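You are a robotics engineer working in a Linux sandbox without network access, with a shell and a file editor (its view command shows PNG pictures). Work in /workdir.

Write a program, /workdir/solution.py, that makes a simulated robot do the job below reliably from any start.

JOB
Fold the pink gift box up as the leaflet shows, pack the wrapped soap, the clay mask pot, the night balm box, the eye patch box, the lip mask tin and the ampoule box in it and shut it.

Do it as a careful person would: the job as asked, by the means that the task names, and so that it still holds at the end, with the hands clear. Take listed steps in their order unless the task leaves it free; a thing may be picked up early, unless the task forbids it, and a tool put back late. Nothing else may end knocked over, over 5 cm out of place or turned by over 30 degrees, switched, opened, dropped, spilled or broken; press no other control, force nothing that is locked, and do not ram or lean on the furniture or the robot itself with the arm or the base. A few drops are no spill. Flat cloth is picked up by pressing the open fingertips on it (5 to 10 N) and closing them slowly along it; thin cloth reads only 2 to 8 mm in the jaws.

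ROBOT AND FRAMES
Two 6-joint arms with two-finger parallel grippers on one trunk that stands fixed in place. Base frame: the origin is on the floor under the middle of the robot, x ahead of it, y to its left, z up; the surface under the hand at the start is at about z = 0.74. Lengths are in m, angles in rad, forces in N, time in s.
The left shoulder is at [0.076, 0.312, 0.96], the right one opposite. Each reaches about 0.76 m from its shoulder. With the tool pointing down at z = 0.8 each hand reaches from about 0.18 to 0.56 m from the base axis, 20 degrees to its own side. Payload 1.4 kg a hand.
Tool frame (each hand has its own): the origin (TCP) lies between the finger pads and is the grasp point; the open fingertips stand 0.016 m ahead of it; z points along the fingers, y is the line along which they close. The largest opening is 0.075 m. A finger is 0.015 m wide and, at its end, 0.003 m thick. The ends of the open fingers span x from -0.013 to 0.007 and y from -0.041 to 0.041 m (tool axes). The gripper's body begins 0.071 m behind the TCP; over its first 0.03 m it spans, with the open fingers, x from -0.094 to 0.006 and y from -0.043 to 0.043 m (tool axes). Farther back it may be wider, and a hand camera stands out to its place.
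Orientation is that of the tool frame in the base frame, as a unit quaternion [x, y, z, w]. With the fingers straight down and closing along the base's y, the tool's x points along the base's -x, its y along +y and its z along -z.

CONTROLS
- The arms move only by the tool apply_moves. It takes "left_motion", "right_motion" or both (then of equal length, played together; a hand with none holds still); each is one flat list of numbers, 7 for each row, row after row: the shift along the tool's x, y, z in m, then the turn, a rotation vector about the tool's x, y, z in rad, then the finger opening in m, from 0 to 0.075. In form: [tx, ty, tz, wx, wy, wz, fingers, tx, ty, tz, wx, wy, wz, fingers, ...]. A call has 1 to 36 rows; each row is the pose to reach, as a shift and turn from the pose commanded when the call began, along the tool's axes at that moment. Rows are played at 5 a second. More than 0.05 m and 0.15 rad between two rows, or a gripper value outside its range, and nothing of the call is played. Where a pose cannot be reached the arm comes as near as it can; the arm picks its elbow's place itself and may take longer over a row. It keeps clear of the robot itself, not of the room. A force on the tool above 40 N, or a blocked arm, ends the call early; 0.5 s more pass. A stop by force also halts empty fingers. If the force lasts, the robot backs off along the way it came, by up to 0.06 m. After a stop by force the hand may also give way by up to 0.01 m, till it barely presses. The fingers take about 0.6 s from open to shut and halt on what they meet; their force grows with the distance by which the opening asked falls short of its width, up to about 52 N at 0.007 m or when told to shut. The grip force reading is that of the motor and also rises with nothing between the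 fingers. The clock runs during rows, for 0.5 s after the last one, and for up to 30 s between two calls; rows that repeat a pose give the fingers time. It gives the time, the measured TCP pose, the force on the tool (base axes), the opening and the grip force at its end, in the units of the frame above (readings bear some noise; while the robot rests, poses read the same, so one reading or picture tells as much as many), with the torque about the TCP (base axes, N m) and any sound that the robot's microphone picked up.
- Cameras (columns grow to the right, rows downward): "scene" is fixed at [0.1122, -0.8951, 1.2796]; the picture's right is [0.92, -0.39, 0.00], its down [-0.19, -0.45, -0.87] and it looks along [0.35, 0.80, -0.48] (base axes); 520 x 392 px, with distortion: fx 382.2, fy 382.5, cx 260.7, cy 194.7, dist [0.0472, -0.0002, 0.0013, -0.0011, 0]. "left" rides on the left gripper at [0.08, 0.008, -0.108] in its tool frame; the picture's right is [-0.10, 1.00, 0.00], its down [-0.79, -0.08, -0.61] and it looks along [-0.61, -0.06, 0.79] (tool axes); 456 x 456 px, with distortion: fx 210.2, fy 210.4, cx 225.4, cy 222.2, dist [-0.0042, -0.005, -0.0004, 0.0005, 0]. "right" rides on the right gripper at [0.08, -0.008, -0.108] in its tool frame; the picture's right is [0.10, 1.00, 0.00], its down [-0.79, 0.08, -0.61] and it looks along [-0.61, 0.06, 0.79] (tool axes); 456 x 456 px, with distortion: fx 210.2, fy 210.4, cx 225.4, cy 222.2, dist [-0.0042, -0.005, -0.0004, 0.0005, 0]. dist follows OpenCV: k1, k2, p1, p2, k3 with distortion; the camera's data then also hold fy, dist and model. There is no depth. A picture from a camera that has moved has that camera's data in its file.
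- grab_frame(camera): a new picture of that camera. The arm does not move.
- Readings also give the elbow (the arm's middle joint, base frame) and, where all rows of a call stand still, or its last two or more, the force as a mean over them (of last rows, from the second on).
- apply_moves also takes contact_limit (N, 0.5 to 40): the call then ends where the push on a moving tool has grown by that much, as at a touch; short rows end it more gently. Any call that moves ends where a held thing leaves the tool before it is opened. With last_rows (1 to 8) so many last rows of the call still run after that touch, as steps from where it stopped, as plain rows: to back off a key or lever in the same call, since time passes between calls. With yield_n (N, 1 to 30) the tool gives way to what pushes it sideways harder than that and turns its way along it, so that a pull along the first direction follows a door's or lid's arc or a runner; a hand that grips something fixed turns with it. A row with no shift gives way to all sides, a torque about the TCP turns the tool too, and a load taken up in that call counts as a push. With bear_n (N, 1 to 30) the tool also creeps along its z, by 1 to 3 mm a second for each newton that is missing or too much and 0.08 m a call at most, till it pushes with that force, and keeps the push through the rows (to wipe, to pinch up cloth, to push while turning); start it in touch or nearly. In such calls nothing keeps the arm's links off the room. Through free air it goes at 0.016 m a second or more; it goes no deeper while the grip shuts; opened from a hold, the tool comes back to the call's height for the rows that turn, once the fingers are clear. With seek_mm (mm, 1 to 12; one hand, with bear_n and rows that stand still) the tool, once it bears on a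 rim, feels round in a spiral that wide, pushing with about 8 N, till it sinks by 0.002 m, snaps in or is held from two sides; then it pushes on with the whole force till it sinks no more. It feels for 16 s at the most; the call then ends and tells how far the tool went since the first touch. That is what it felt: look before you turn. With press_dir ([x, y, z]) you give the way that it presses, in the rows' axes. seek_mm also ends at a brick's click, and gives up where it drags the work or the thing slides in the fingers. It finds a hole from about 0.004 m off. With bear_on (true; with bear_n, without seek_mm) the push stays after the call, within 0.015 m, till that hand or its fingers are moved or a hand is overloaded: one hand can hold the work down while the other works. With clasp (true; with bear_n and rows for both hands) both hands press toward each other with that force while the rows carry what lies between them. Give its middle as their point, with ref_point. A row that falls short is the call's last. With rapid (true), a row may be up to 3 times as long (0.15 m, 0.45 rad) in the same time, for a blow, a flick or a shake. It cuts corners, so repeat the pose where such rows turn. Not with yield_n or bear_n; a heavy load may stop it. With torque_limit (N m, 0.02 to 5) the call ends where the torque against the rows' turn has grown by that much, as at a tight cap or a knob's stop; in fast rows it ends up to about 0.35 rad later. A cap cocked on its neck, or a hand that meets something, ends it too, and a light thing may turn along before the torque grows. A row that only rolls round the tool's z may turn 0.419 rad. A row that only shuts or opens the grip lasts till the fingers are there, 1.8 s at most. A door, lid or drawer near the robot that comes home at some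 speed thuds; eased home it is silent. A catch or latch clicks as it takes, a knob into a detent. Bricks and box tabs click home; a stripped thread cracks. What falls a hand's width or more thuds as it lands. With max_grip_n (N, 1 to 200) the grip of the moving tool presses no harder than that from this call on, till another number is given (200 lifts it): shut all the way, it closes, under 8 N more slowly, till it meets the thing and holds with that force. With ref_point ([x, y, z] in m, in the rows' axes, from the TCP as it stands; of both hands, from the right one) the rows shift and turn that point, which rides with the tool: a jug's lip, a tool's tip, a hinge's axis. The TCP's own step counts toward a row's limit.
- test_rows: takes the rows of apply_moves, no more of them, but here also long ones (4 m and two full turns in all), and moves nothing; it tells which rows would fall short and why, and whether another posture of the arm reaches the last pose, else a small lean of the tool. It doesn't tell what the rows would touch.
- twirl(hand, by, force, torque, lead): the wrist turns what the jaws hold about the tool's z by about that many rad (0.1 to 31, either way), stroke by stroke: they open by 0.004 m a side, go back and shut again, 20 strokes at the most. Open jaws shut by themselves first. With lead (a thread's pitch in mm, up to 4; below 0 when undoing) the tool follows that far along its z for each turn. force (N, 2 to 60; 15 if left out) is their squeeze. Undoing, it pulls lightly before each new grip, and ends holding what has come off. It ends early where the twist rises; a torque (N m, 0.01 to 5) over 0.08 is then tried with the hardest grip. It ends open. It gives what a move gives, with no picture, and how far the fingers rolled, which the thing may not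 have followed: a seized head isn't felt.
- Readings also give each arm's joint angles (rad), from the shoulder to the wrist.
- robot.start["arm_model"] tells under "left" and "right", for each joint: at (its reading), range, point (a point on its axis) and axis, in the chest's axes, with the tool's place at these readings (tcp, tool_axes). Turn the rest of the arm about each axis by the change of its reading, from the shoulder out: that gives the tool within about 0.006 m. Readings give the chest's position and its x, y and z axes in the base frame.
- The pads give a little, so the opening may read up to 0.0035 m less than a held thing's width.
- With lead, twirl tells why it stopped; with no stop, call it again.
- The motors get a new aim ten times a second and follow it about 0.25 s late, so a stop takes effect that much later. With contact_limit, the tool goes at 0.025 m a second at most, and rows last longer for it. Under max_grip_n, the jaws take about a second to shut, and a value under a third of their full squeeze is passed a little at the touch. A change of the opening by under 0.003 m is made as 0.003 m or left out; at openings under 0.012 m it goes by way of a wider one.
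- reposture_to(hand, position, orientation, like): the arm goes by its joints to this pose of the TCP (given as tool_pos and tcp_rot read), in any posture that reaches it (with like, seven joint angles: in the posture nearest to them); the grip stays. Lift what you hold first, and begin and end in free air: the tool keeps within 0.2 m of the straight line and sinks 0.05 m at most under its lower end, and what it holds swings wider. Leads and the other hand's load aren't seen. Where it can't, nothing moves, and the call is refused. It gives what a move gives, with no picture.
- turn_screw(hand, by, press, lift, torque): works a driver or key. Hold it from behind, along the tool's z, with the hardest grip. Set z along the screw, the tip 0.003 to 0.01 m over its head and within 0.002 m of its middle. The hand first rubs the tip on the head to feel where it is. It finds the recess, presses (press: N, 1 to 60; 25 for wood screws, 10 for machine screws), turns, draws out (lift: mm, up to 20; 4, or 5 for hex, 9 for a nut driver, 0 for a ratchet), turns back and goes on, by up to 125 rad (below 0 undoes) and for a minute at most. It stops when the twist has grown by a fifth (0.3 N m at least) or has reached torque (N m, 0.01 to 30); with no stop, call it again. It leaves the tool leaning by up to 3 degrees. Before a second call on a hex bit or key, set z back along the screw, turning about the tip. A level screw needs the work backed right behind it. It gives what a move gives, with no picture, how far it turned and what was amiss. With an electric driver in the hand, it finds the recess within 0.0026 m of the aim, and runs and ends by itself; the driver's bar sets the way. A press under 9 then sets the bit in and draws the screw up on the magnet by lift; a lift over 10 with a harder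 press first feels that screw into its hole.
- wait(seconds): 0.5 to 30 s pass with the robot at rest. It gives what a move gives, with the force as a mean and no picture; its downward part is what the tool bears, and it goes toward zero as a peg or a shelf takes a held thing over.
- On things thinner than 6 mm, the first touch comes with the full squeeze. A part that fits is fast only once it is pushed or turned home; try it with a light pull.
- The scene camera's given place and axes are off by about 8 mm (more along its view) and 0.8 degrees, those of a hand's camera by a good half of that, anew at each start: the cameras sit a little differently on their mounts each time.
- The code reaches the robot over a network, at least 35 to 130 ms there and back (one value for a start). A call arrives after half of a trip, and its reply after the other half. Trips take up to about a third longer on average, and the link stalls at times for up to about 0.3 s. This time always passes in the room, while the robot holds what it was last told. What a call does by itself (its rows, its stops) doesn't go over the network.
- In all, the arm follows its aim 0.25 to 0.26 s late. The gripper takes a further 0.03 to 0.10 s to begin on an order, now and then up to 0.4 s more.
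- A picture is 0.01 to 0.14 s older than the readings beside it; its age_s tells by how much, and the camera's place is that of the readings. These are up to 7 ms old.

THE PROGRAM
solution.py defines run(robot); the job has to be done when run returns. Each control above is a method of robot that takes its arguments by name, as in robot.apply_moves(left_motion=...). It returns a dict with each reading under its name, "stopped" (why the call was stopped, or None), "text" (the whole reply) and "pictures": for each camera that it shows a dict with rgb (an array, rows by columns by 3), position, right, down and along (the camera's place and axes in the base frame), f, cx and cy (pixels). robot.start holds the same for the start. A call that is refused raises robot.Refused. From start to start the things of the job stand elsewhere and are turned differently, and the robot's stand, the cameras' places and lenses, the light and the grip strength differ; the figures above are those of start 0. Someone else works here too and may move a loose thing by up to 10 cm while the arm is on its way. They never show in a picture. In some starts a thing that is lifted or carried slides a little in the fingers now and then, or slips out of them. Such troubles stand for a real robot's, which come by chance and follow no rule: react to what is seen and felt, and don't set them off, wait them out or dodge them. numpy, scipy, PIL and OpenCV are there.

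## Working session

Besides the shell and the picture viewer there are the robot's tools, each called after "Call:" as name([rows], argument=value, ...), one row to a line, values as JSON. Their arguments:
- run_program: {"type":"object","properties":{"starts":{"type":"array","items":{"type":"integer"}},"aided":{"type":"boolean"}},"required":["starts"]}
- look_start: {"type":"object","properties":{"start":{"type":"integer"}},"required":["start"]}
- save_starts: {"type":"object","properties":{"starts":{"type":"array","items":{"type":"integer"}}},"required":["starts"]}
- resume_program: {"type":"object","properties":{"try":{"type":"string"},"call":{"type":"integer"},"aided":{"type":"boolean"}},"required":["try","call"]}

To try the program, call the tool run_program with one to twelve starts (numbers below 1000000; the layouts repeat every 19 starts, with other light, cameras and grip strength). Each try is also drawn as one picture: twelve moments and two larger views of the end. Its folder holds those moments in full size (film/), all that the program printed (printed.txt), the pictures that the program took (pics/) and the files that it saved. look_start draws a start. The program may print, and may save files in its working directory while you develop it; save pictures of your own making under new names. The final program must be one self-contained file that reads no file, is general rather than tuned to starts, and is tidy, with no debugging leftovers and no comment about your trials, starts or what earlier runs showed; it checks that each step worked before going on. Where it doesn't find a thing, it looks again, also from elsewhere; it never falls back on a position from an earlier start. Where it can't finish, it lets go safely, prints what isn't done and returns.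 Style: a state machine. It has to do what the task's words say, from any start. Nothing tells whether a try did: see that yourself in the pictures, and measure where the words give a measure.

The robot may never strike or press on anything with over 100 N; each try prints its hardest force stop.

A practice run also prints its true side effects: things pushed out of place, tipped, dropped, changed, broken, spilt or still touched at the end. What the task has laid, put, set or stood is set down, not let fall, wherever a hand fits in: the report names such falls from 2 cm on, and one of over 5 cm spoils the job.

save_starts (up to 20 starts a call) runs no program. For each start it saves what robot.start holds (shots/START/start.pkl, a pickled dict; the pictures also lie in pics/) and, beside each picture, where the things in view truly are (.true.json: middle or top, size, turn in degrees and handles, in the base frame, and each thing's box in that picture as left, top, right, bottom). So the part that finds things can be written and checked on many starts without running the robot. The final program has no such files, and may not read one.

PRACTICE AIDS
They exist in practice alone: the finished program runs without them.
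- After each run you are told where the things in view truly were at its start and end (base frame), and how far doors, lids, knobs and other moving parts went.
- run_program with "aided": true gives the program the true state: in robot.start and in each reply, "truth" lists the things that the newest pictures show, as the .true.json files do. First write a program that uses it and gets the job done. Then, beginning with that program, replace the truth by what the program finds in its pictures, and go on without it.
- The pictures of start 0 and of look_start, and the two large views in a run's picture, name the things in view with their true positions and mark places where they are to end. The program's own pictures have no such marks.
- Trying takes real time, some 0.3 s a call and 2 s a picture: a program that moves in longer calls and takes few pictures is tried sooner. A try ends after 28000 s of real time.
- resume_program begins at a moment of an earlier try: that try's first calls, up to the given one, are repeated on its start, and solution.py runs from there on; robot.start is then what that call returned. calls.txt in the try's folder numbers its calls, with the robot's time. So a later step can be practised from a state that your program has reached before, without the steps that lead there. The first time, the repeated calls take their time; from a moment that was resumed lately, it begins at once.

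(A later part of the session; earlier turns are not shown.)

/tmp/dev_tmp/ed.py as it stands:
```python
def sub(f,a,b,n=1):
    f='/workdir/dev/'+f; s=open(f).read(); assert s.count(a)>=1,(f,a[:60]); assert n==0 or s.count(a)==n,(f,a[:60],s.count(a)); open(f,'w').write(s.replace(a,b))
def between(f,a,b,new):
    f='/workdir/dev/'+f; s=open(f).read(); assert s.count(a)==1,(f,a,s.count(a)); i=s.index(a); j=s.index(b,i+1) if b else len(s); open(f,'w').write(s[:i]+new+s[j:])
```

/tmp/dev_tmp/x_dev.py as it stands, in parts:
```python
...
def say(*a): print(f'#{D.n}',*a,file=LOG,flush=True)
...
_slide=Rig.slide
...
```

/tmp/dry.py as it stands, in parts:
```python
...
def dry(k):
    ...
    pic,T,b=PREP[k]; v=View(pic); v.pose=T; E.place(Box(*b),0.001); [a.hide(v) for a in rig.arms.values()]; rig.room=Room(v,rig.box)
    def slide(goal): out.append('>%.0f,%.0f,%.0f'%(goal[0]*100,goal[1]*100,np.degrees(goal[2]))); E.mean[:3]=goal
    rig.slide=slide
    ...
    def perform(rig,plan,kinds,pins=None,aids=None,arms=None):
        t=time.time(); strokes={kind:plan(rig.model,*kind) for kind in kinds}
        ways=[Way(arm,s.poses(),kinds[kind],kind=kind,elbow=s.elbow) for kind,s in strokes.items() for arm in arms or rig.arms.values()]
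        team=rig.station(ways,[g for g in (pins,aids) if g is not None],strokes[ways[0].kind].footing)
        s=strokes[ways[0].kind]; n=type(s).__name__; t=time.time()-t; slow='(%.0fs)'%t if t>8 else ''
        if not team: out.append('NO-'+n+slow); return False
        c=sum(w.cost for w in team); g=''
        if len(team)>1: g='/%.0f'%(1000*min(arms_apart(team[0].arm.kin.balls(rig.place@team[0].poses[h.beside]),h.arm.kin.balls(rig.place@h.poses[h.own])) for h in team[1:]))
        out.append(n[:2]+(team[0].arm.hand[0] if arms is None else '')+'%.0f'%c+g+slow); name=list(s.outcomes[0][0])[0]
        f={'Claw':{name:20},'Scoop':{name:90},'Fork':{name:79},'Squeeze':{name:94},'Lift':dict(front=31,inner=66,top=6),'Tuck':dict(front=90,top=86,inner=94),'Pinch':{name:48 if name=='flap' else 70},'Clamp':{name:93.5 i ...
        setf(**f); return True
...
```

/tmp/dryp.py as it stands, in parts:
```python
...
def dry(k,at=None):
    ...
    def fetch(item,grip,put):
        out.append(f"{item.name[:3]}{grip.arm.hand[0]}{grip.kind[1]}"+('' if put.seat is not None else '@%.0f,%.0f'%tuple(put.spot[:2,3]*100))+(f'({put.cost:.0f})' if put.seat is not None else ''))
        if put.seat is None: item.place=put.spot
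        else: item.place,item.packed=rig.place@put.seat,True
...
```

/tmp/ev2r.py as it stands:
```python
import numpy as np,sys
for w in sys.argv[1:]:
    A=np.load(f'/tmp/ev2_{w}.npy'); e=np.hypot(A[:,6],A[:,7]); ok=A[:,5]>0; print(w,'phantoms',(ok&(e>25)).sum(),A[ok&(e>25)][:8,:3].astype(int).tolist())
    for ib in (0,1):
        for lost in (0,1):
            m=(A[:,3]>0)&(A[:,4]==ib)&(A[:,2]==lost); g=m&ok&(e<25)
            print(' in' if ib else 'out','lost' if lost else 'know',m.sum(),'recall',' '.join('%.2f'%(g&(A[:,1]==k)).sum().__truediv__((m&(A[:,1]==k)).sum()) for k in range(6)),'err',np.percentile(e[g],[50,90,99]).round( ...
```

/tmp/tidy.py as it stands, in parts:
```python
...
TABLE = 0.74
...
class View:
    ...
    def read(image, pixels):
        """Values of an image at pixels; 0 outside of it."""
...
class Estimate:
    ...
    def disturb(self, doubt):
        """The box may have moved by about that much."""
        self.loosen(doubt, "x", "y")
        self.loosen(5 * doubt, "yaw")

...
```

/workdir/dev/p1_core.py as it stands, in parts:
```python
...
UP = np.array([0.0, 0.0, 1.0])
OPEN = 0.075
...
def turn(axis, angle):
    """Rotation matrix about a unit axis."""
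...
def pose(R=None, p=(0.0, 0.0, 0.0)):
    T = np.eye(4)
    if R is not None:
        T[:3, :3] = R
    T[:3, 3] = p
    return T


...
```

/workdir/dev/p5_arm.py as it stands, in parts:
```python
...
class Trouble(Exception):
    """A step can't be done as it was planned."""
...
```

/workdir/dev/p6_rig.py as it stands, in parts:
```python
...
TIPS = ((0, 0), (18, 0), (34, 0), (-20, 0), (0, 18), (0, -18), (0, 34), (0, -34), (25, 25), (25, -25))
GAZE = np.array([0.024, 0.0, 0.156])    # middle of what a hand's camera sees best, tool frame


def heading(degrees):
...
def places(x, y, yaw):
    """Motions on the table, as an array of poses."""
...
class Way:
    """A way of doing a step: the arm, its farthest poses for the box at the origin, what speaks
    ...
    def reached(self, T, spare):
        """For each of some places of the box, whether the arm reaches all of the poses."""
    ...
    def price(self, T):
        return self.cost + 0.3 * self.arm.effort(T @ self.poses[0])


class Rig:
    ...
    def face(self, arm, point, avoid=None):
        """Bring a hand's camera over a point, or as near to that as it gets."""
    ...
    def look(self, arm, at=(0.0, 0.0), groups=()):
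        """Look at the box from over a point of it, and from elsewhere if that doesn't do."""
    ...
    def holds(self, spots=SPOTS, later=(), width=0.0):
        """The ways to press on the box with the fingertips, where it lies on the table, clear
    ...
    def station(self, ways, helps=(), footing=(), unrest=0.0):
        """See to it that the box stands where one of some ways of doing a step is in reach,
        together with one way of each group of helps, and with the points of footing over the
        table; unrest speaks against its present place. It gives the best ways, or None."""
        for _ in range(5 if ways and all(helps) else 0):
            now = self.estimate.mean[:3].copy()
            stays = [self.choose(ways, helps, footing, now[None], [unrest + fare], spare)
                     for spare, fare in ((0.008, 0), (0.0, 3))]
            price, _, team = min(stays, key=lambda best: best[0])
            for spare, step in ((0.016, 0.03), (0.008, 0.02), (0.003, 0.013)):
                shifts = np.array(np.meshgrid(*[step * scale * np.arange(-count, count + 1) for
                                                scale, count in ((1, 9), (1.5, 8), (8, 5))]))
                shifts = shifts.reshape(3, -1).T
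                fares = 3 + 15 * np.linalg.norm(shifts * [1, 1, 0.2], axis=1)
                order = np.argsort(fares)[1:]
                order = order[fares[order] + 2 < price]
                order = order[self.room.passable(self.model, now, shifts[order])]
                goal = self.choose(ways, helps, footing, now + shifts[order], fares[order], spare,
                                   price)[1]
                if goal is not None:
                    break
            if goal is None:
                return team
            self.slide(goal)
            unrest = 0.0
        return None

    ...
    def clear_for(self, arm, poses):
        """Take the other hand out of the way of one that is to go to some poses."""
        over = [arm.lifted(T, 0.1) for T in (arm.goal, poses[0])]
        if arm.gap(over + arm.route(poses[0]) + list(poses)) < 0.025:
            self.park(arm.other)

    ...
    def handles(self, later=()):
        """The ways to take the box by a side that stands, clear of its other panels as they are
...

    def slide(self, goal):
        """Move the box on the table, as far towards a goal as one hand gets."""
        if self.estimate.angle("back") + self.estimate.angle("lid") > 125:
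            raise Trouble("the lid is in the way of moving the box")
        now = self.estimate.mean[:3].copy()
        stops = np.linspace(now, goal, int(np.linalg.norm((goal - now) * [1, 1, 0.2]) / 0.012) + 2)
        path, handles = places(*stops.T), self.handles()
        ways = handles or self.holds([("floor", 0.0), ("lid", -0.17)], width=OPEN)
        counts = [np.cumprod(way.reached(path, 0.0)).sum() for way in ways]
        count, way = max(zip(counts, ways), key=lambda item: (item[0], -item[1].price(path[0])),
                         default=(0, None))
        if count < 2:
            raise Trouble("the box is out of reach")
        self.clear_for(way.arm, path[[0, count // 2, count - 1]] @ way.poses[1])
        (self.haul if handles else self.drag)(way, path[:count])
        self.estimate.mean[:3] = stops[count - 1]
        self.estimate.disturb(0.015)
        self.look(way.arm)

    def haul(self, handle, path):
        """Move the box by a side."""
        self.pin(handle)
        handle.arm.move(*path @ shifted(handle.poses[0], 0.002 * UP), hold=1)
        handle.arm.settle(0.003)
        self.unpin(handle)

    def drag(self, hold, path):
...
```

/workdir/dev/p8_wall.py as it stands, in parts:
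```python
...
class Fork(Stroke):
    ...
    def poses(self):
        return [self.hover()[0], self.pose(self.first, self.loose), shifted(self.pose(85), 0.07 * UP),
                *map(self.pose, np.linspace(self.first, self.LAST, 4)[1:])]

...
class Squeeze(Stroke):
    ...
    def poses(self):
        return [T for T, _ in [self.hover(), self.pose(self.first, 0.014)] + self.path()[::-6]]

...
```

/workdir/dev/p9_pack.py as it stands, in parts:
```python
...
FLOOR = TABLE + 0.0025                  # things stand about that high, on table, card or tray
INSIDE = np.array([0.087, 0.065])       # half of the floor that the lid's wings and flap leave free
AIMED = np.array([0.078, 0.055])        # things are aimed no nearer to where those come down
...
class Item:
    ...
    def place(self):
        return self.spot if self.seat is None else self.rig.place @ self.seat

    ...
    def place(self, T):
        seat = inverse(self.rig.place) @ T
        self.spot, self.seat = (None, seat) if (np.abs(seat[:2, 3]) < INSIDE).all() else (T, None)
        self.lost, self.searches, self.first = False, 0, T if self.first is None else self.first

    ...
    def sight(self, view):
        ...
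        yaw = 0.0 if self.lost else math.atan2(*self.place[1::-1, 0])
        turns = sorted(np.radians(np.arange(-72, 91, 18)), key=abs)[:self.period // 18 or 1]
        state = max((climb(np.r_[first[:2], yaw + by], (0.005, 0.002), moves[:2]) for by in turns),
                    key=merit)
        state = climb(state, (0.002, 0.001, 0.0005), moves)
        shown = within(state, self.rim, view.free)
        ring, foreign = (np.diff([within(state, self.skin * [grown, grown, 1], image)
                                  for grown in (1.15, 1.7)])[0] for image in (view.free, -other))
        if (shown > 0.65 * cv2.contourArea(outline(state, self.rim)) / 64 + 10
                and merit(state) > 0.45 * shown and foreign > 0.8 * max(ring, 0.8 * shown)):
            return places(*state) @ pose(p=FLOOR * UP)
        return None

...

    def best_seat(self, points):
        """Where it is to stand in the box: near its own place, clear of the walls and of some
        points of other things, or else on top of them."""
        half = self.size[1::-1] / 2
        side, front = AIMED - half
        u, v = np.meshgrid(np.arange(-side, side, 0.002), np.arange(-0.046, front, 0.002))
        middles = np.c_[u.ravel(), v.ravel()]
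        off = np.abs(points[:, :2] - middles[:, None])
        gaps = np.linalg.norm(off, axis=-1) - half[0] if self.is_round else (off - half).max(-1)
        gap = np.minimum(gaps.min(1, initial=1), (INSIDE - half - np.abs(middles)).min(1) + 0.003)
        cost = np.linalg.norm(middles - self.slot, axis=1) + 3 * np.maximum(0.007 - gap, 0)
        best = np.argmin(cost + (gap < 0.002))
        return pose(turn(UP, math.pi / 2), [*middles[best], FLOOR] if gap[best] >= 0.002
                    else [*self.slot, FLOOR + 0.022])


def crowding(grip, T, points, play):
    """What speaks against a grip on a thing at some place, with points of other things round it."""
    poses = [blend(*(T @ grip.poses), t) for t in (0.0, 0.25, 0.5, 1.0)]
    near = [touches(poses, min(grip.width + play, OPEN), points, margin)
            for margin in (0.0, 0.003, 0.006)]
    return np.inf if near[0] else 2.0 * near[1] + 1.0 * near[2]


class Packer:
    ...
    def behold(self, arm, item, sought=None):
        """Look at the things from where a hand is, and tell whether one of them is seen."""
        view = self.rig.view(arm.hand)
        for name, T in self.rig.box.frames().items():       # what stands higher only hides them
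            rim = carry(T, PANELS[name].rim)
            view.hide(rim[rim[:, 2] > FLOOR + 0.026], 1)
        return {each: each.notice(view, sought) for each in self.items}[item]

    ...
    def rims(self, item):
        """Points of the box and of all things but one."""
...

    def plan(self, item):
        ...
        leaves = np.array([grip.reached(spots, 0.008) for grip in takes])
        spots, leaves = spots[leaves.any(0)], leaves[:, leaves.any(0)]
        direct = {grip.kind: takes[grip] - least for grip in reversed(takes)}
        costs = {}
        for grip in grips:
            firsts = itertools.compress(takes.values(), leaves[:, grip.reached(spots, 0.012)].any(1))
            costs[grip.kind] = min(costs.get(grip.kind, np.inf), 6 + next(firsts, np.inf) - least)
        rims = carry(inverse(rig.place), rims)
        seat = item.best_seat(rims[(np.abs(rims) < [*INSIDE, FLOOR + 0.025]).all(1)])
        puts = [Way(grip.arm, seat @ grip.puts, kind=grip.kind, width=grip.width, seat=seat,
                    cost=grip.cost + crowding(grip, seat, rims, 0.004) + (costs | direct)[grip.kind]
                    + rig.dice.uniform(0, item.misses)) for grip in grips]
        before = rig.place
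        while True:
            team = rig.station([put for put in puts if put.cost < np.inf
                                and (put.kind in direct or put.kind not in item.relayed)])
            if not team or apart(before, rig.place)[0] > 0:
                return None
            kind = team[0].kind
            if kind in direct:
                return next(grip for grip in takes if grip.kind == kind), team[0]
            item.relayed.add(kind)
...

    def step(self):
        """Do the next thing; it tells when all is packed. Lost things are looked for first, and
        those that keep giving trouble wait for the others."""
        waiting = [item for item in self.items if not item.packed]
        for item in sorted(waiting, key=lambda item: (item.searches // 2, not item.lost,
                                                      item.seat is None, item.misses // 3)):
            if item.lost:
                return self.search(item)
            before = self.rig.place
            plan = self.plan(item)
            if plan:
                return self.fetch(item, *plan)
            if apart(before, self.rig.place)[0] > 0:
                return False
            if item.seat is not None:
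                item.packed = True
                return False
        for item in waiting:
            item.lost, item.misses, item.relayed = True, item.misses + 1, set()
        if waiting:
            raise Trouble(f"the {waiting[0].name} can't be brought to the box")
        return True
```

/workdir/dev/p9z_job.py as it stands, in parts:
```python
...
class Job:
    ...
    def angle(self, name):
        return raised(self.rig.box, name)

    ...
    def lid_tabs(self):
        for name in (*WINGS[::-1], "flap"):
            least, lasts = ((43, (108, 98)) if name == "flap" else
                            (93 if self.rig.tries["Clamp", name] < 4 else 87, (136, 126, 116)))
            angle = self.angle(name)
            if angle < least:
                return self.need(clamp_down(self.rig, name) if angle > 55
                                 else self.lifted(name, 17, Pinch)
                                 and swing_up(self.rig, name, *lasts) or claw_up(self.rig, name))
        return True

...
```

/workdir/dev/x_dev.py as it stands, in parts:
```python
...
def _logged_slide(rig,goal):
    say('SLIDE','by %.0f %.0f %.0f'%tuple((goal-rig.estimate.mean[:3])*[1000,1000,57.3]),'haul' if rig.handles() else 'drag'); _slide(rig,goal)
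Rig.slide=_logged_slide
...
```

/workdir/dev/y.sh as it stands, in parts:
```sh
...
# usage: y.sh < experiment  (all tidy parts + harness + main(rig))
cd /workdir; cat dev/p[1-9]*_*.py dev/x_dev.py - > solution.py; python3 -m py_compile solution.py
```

View /tmp/a.png

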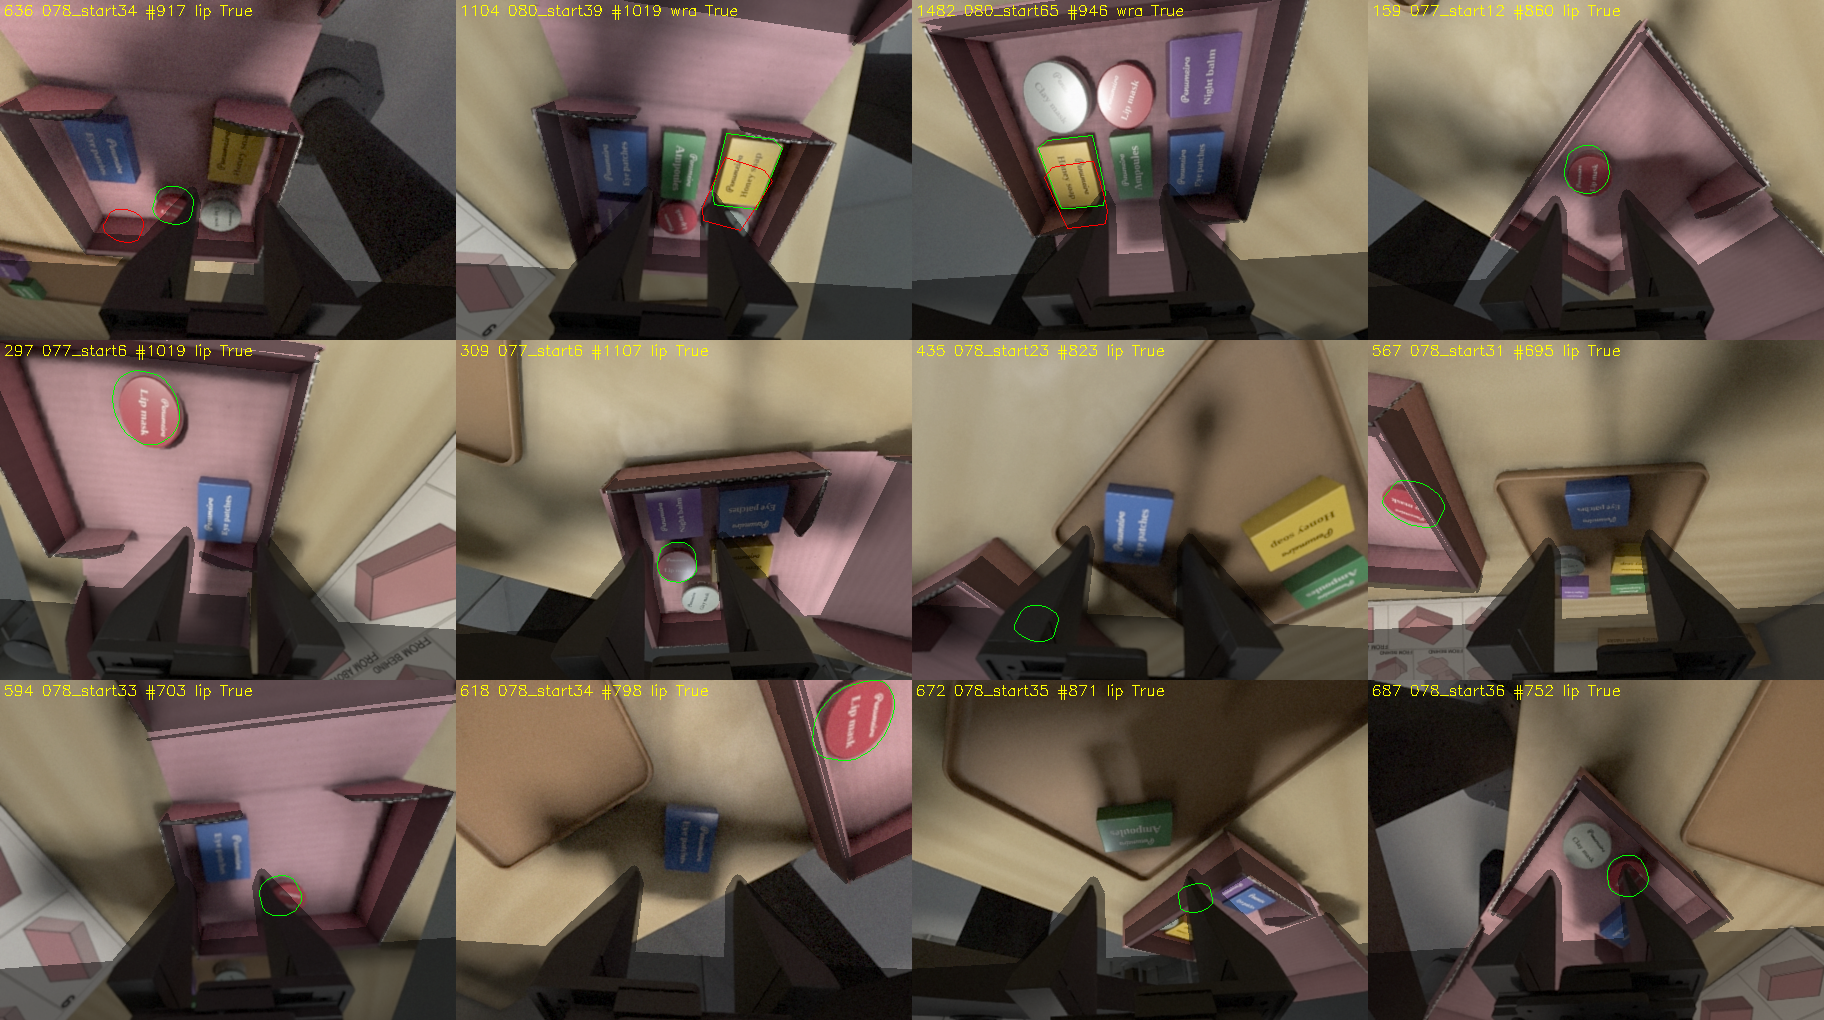

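```bash
cd /workdir; cat > /tmp/e.py <<'EOF'
exec(open('/workdir/dev/ed.py').read())
f='p9_pack.py'
sub(f,'shown > 0.65 * cv2','shown > 0.72 * cv2')
between(f,'    def best_seat(self, points):','\n\ndef crowding','''    def seats(self, points):
        """Poses for it in the box, and what speaks against each: near its own place, lengthwise or
        else across, clear of the walls and of some points of other things; at need on top of them."""
        found = [(pose(p=(FLOOR + 0.022) * UP), 80.0)] * (self.misses > 1)
        for yaw, half in ((90, self.size[1::-1] / 2), (0, self.size[:2] / 2))[:1 + self.period // 180]:
            side, front = AIMED - half
            u, v = np.meshgrid(np.arange(-side, side, 0.002), np.arange(-0.046, front, 0.002))
            middles = np.c_[u.ravel(), v.ravel()]
            off = np.abs(points[:, :2] - middles[:, None])
            gaps = np.linalg.norm(off, axis=-1) - half[0] if self.is_round else (off - half).max(-1)
            gap = np.minimum(gaps.min(1, initial=1), (INSIDE - half - np.abs(middles)).min(1) + 0.003)
            cost = np.linalg.norm(middles - self.slot, axis=1) + 3 * np.maximum(0.007 - gap, 0)
            best = np.argmin(cost + (gap < 0.002))
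            if gap[best] >= 0.002:
                found.append((pose(turn(UP, math.radians(yaw)), [*middles[best], FLOOR]),
                              600 * cost[best] + 22 * (yaw == 0)))
        return [(seat, cost - min(cost for _, cost in found)) for seat, cost in found]
''')
between(f,'        seat = item.best_seat(','        before = rig.place\n        while True','''        seats = item.seats(rims[(np.abs(rims) < [*INSIDE, FLOOR + 0.025]).all(1)])
        puts = [Way(grip.arm, seat @ grip.puts, kind=grip.kind, width=grip.width, seat=seat,
                    cost=grip.cost + crowding(grip, seat, rims, 0.004) + (costs | direct)[grip.kind]
                    + cost + rig.dice.uniform(0, item.misses))
                for seat, cost in seats for grip in grips]
''')
sub(f,'''            if item.seat is not None:
                item.packed = True
                return False
''','''            if item.seat is not None:
                return self.confirm(item)
''')
sub(f,'''    def step(self):
''','''    def confirm(self, item):
        """A thing that has fallen into the box and can't be taken stays there, if a second look
        shows it too."""
        arm = self.rig.right
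        self.rig.face(arm, np.r_[item.place[:2, 3], TABLE], arm.goal)
        item.packed = self.behold(arm, item) and item.seat is not None
        item.lost = not item.packed

    def step(self):
''')
f='p6_rig.py'
sub(f,'''GAZE = np.array([0.024, 0.0, 0.156])    # middle of what a hand's camera sees best, tool frame
''','''GAZE = np.array([0.024, 0.0, 0.156])    # middle of what a hand's camera sees best, tool frame
TRAVEL = np.array([1.0, 1.0, 0.2])      # how far a shift of x, y and yaw moves the box's rim
''')
sub(f,'''        for _ in range(5 if ways and all(helps) else 0):
''','''        barred = np.zeros((0, 3))       # directions in which no hand can move it
        for _ in range(6 if ways and all(helps) else 0):
''')
sub(f,'np.linalg.norm(shifts * [1, 1, 0.2], axis=1)','np.linalg.norm(shifts * TRAVEL, axis=1)')
sub(f,'''                order = order[fares[order] + 2 < price]
''','''                order = order[(fares[order] + 2 < price)
                              & (cdist(shifts[order] * TRAVEL, barred, "cosine") > 0.3).all(1)]
''')
sub(f,'''            self.slide(goal)
            unrest = 0.0
''','''            if not self.slide(goal):
                barred = np.vstack([barred, (goal - now) * TRAVEL])
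            unrest = 0.0
''')
between(f,'    def slide(self, goal):','    def haul(self','''    def slide(self, goal):
        """Move the box on the table, as far towards a goal as one hand gets, and tell whether one
        does. Till both sides stand, it is pressed on if it can't be taken by a side."""
        if self.estimate.angle("back") + self.estimate.angle("lid") > 125:
            raise Trouble("the lid is in the way of moving the box")
        now = self.estimate.mean[:3].copy()
        stops = np.linspace(now, goal, int(np.linalg.norm((goal - now) * TRAVEL) / 0.012) + 2)
        path = places(*stops.T)

        def farthest(ways):
            return max(((np.cumprod(way.reached(path, 0.0)).sum(), way) for way in ways),
                       key=lambda item: (item[0], -item[1].price(path[0])), default=(0, None))
        ways = self.handles()
        if farthest(ways)[0] < min(len(path), 3) and self.estimate.angle("far") <= 70:
            ways += self.holds([("floor", 0.0), ("lid", -0.17)], width=OPEN)
        count, way = farthest(ways)
        if count < 2:
            return False
        self.clear_for(way.arm, path[[0, count // 2, count - 1]] @ way.poses[1])
        (self.haul if way.point is None else self.drag)(way, path[:count])
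        self.estimate.mean[:3] = stops[count - 1]
        self.estimate.disturb(0.015)
        self.look(way.arm)
        return True

''')
f='p9z_job.py'
sub(f,'''                            (93 if self.rig.tries["Clamp", name] < 4 else 87, (136, 126, 116)))
''','''                            (min(98 - self.rig.tries["Clamp", name], 96), (136, 126, 116)))
''')
sub('x_dev.py','''; _slide(rig,goal)''','''; ok=_slide(rig,goal)
    if not ok: say('BARRED')
    return ok''')
EOF
python3 /tmp/e.py; sed -i 's/E.mean\[:3\]=goal$/E.mean[:3]=goal; return True/' /tmp/dry.py /tmp/dryp.py; sed -i "s/'Clamp':{name:93.5 if k%2 or 1 else 0}/'Clamp':{name:97}/" /tmp/dry.py; grep -n "def slide" /tmp/dry.py /tmp/dryp.py
sed -i "s/(f'({put.cost:.0f})' if put.seat is not None else '')/(f'({put.cost:.0f})'+('X' if abs(put.seat[0,0])>0.5 else '') if put.seat is not None else '')/" /tmp/dryp.py
export OMP_NUM_THREADS=1 OPENBLAS_NUM_THREADS=1; (python3 /tmp/ev2.py new & timeout 560 python3 /tmp/dryp.py "range(0,19)" > /tmp/o2.txt 2>&1; wait); python3 /tmp/ev2r.py new; cat /tmp/o2.txt
```

```text
/tmp/dry.py:6:    def slide(goal): out.append('>%.0f,%.0f,%.0f'%(goal[0]*100,goal[1]*100,np.degrees(goal[2]))); E.mean[:3]=goal; return True
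/tmp/dryp.py:6:    def slide(goal): out.append('>%.0f,%.0f,%.0f'%(goal[0]*100,goal[1]*100,np.degrees(goal[2]))); E.mean[:3]=goal; return True
new phantoms 3 [[1104, 5, 1], [1482, 5, 0], [1482, 5, 1]]
out know 888 recall 0.97 0.75 0.91 0.88 0.76 0.87 err [ 4.3  8.6 14.3] >9mm 68 yaw>15 0
out lost 888 recall 0.97 0.73 0.90 0.82 0.75 0.87 err [ 4.5  8.6 14.5] >9mm 66 yaw>15 0
 in know 374 recall 1.00 0.83 0.86 0.50 0.77 0.78 err [ 3.3  6.4 12.6] >9mm 7 yaw>15 0
 in lost 374 recall 1.00 0.82 0.86 0.50 0.77 0.76 err [ 3.4  6.8 12.7] >9mm 8 yaw>15 0
0 42,-21,4 wral0@30,14 wrar0(0) >42,-16,4 clal20(2) nigl30@40,-2 nigr0(0) eyel0@30,14 eyer0(0) lipr20(2) ampl20@40,-2 ampr0(0) 19s
1 41,-15,0 >38,-10,-13 wral10(1) clal20(1) nigl30(5) eyel0@36,10 eyer0(0) lipl0(1) ampl30(5) 9s
2 38,-12,-28 wral10(1) clal0(1) nigl30@44,2 nigr10(1) eyel0@30,14 eyer0(0) lipl20(2) ampl20(3) 10s
3 39,-29,19 wral0@38,-10 wrar0(0) clar0(1) nigr30(6) eyer20(2) lipr0(0) ampl10@38,2 ampr0(0) 14s
4 37,-28,-15 wral0@32,12 wrar0(0) clar20(4) nigl30@50,-10 nigr0(0) eyel0@32,12 eyer0(0) lipr0(0) ampl30@44,4 ampr0(0) 15s
5 44,-20,-4 wral0@32,12 wrar0(0) >41,-15,-4 clal20(2) >38,-11,-4 nigl20(2) >32,-6,10 eyel10(1) lipl0(0) ampl20(2) 14s
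6 36,-22,1 wral0@44,-4 wrar0(0) clal20(3) nigl30@48,-4 nigr0(0) eyel0@28,2 eyer0(0) lipr0(0) ampl0@38,9 ampr0(0) 14s
7 45,-31,5 wral0@30,14 wrar0(0) clal0@42,-8 clar0(1) nigl30@52,-8 nigr0(0) eyel0@30,14 eyer0(0) lipr0(0) ampl20@46,-8 ampr0(0) 18s
8 49,-12,-22 wral30@40,8 wrar0(0) clal20(4) nigl40@50,4 nigr20(2) eyel0@40,6 eyer10(1) lipl0@42,12 lipr20(1) ampl40@42,6 ampr0(0) 13s
9 40,-28,-6 wral0@32,12 wrar0(0) clar20(4) nigl30@48,-8 nigr0(0) eyel0@32,12 eyer0(0) lipr0(0) ampl30@43,5 ampr0(0) 16s
10 44,-23,-14 wral0@36,10 wrar0(0) >38,-18,-14 clal20(1) nigl37@50,-6 nigr10(1) eyel0@36,10 eyer0(0) lipr20(2) ampl30@36,10 ampr0(0) 15s
11 41,-21,13 wral0@30,14 wrar0(0) >41,-17,13 clal20(2) nigl30(4) eyel0@30,14 eyer0(0) lipr0(0) ampl20@30,14 ampr0(0) 16s
12 40,-15,-7 >37,-11,-7 wral10(1) clal0(1) nigl20(2) eyel0@32,12 eyer0(0) lipl0(1) ampl20(3) 11s
13 45,-23,-14 wral0@38,-4 wrar0(0) clal0@42,-6 clar0(1) nigl30@50,-6 nigr0(0) eyel0@38,-4 eyer0(0) lipr0(2) ampl20@46,-6 ampr0(0) 15s
14 40,-10,1 wral20(3) clal0(1) nigl20(2) eyel0@30,14 eyer0(0) lipl0(1) ampl20@40,8 ampr0(0) 9s
15 50,-22,-5 wral30@46,0 wrar0(0) clal30@50,-4 clar0(1) eyel0@40,8 eyer0(0) lipl0@44,2 nigl43@50,-6 nigr0(0) lipr0(0) ampl43@50,-4 ampr0(0) 16s
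16 39,-26,-21 wral0@30,12 wrar0(0) clar20(2) nigl30@50,-10 nigr10(1) eyel0@30,10 eyer0(0) lipr0(0) ampl20@43,2 ampr0(0) 15s
17 42,-18,0 wral0@32,12 wrar0(0) clal20(3) nigl30@48,0 nigr0(0) eyel0@32,12 eyer0(0) >36,-14,14 lipl0(0) ampl20@32,12 ampr0(0) 17s
18 32,-25,4 >35,-16,-10 wral20(3) clar20(2) >33,-14,-10 nigl20(2) eyer20(4) lipr0(0) ampl20@38,5 ampr0(0) 14s
```

```bash
cd /workdir; ls; cat dev/tidy.sh; wc -l dev/p*.py; awk 'length>102{print FILENAME": "FNR": "length}' dev/p*.py
```

```text
__pycache__
bak_070
bak_077
bak_078
bak_079
bak_080
bak_081
bak_086
dev
dev_bak1
pics
runs
shots
solution.py
start0
states
v
#!/bin/bash
cd /workdir; cat dev/p[1-9]*_*.py > solution.py; python3 -m py_compile solution.py
   178 dev/p1_core.py
   143 dev/p2_box.py
   265 dev/p3_see.py
   186 dev/p4_know.py
   332 dev/p5_arm.py
   108 dev/p5_room.py
   397 dev/p6_rig.py
   323 dev/p7_fold.py
   485 dev/p8_wall.py
   389 dev/p9_pack.py
   137 dev/p9z_job.py
  2943 total
dev/p9_pack.py: 122: 103
dev/p9_pack.py: 158: 103
```

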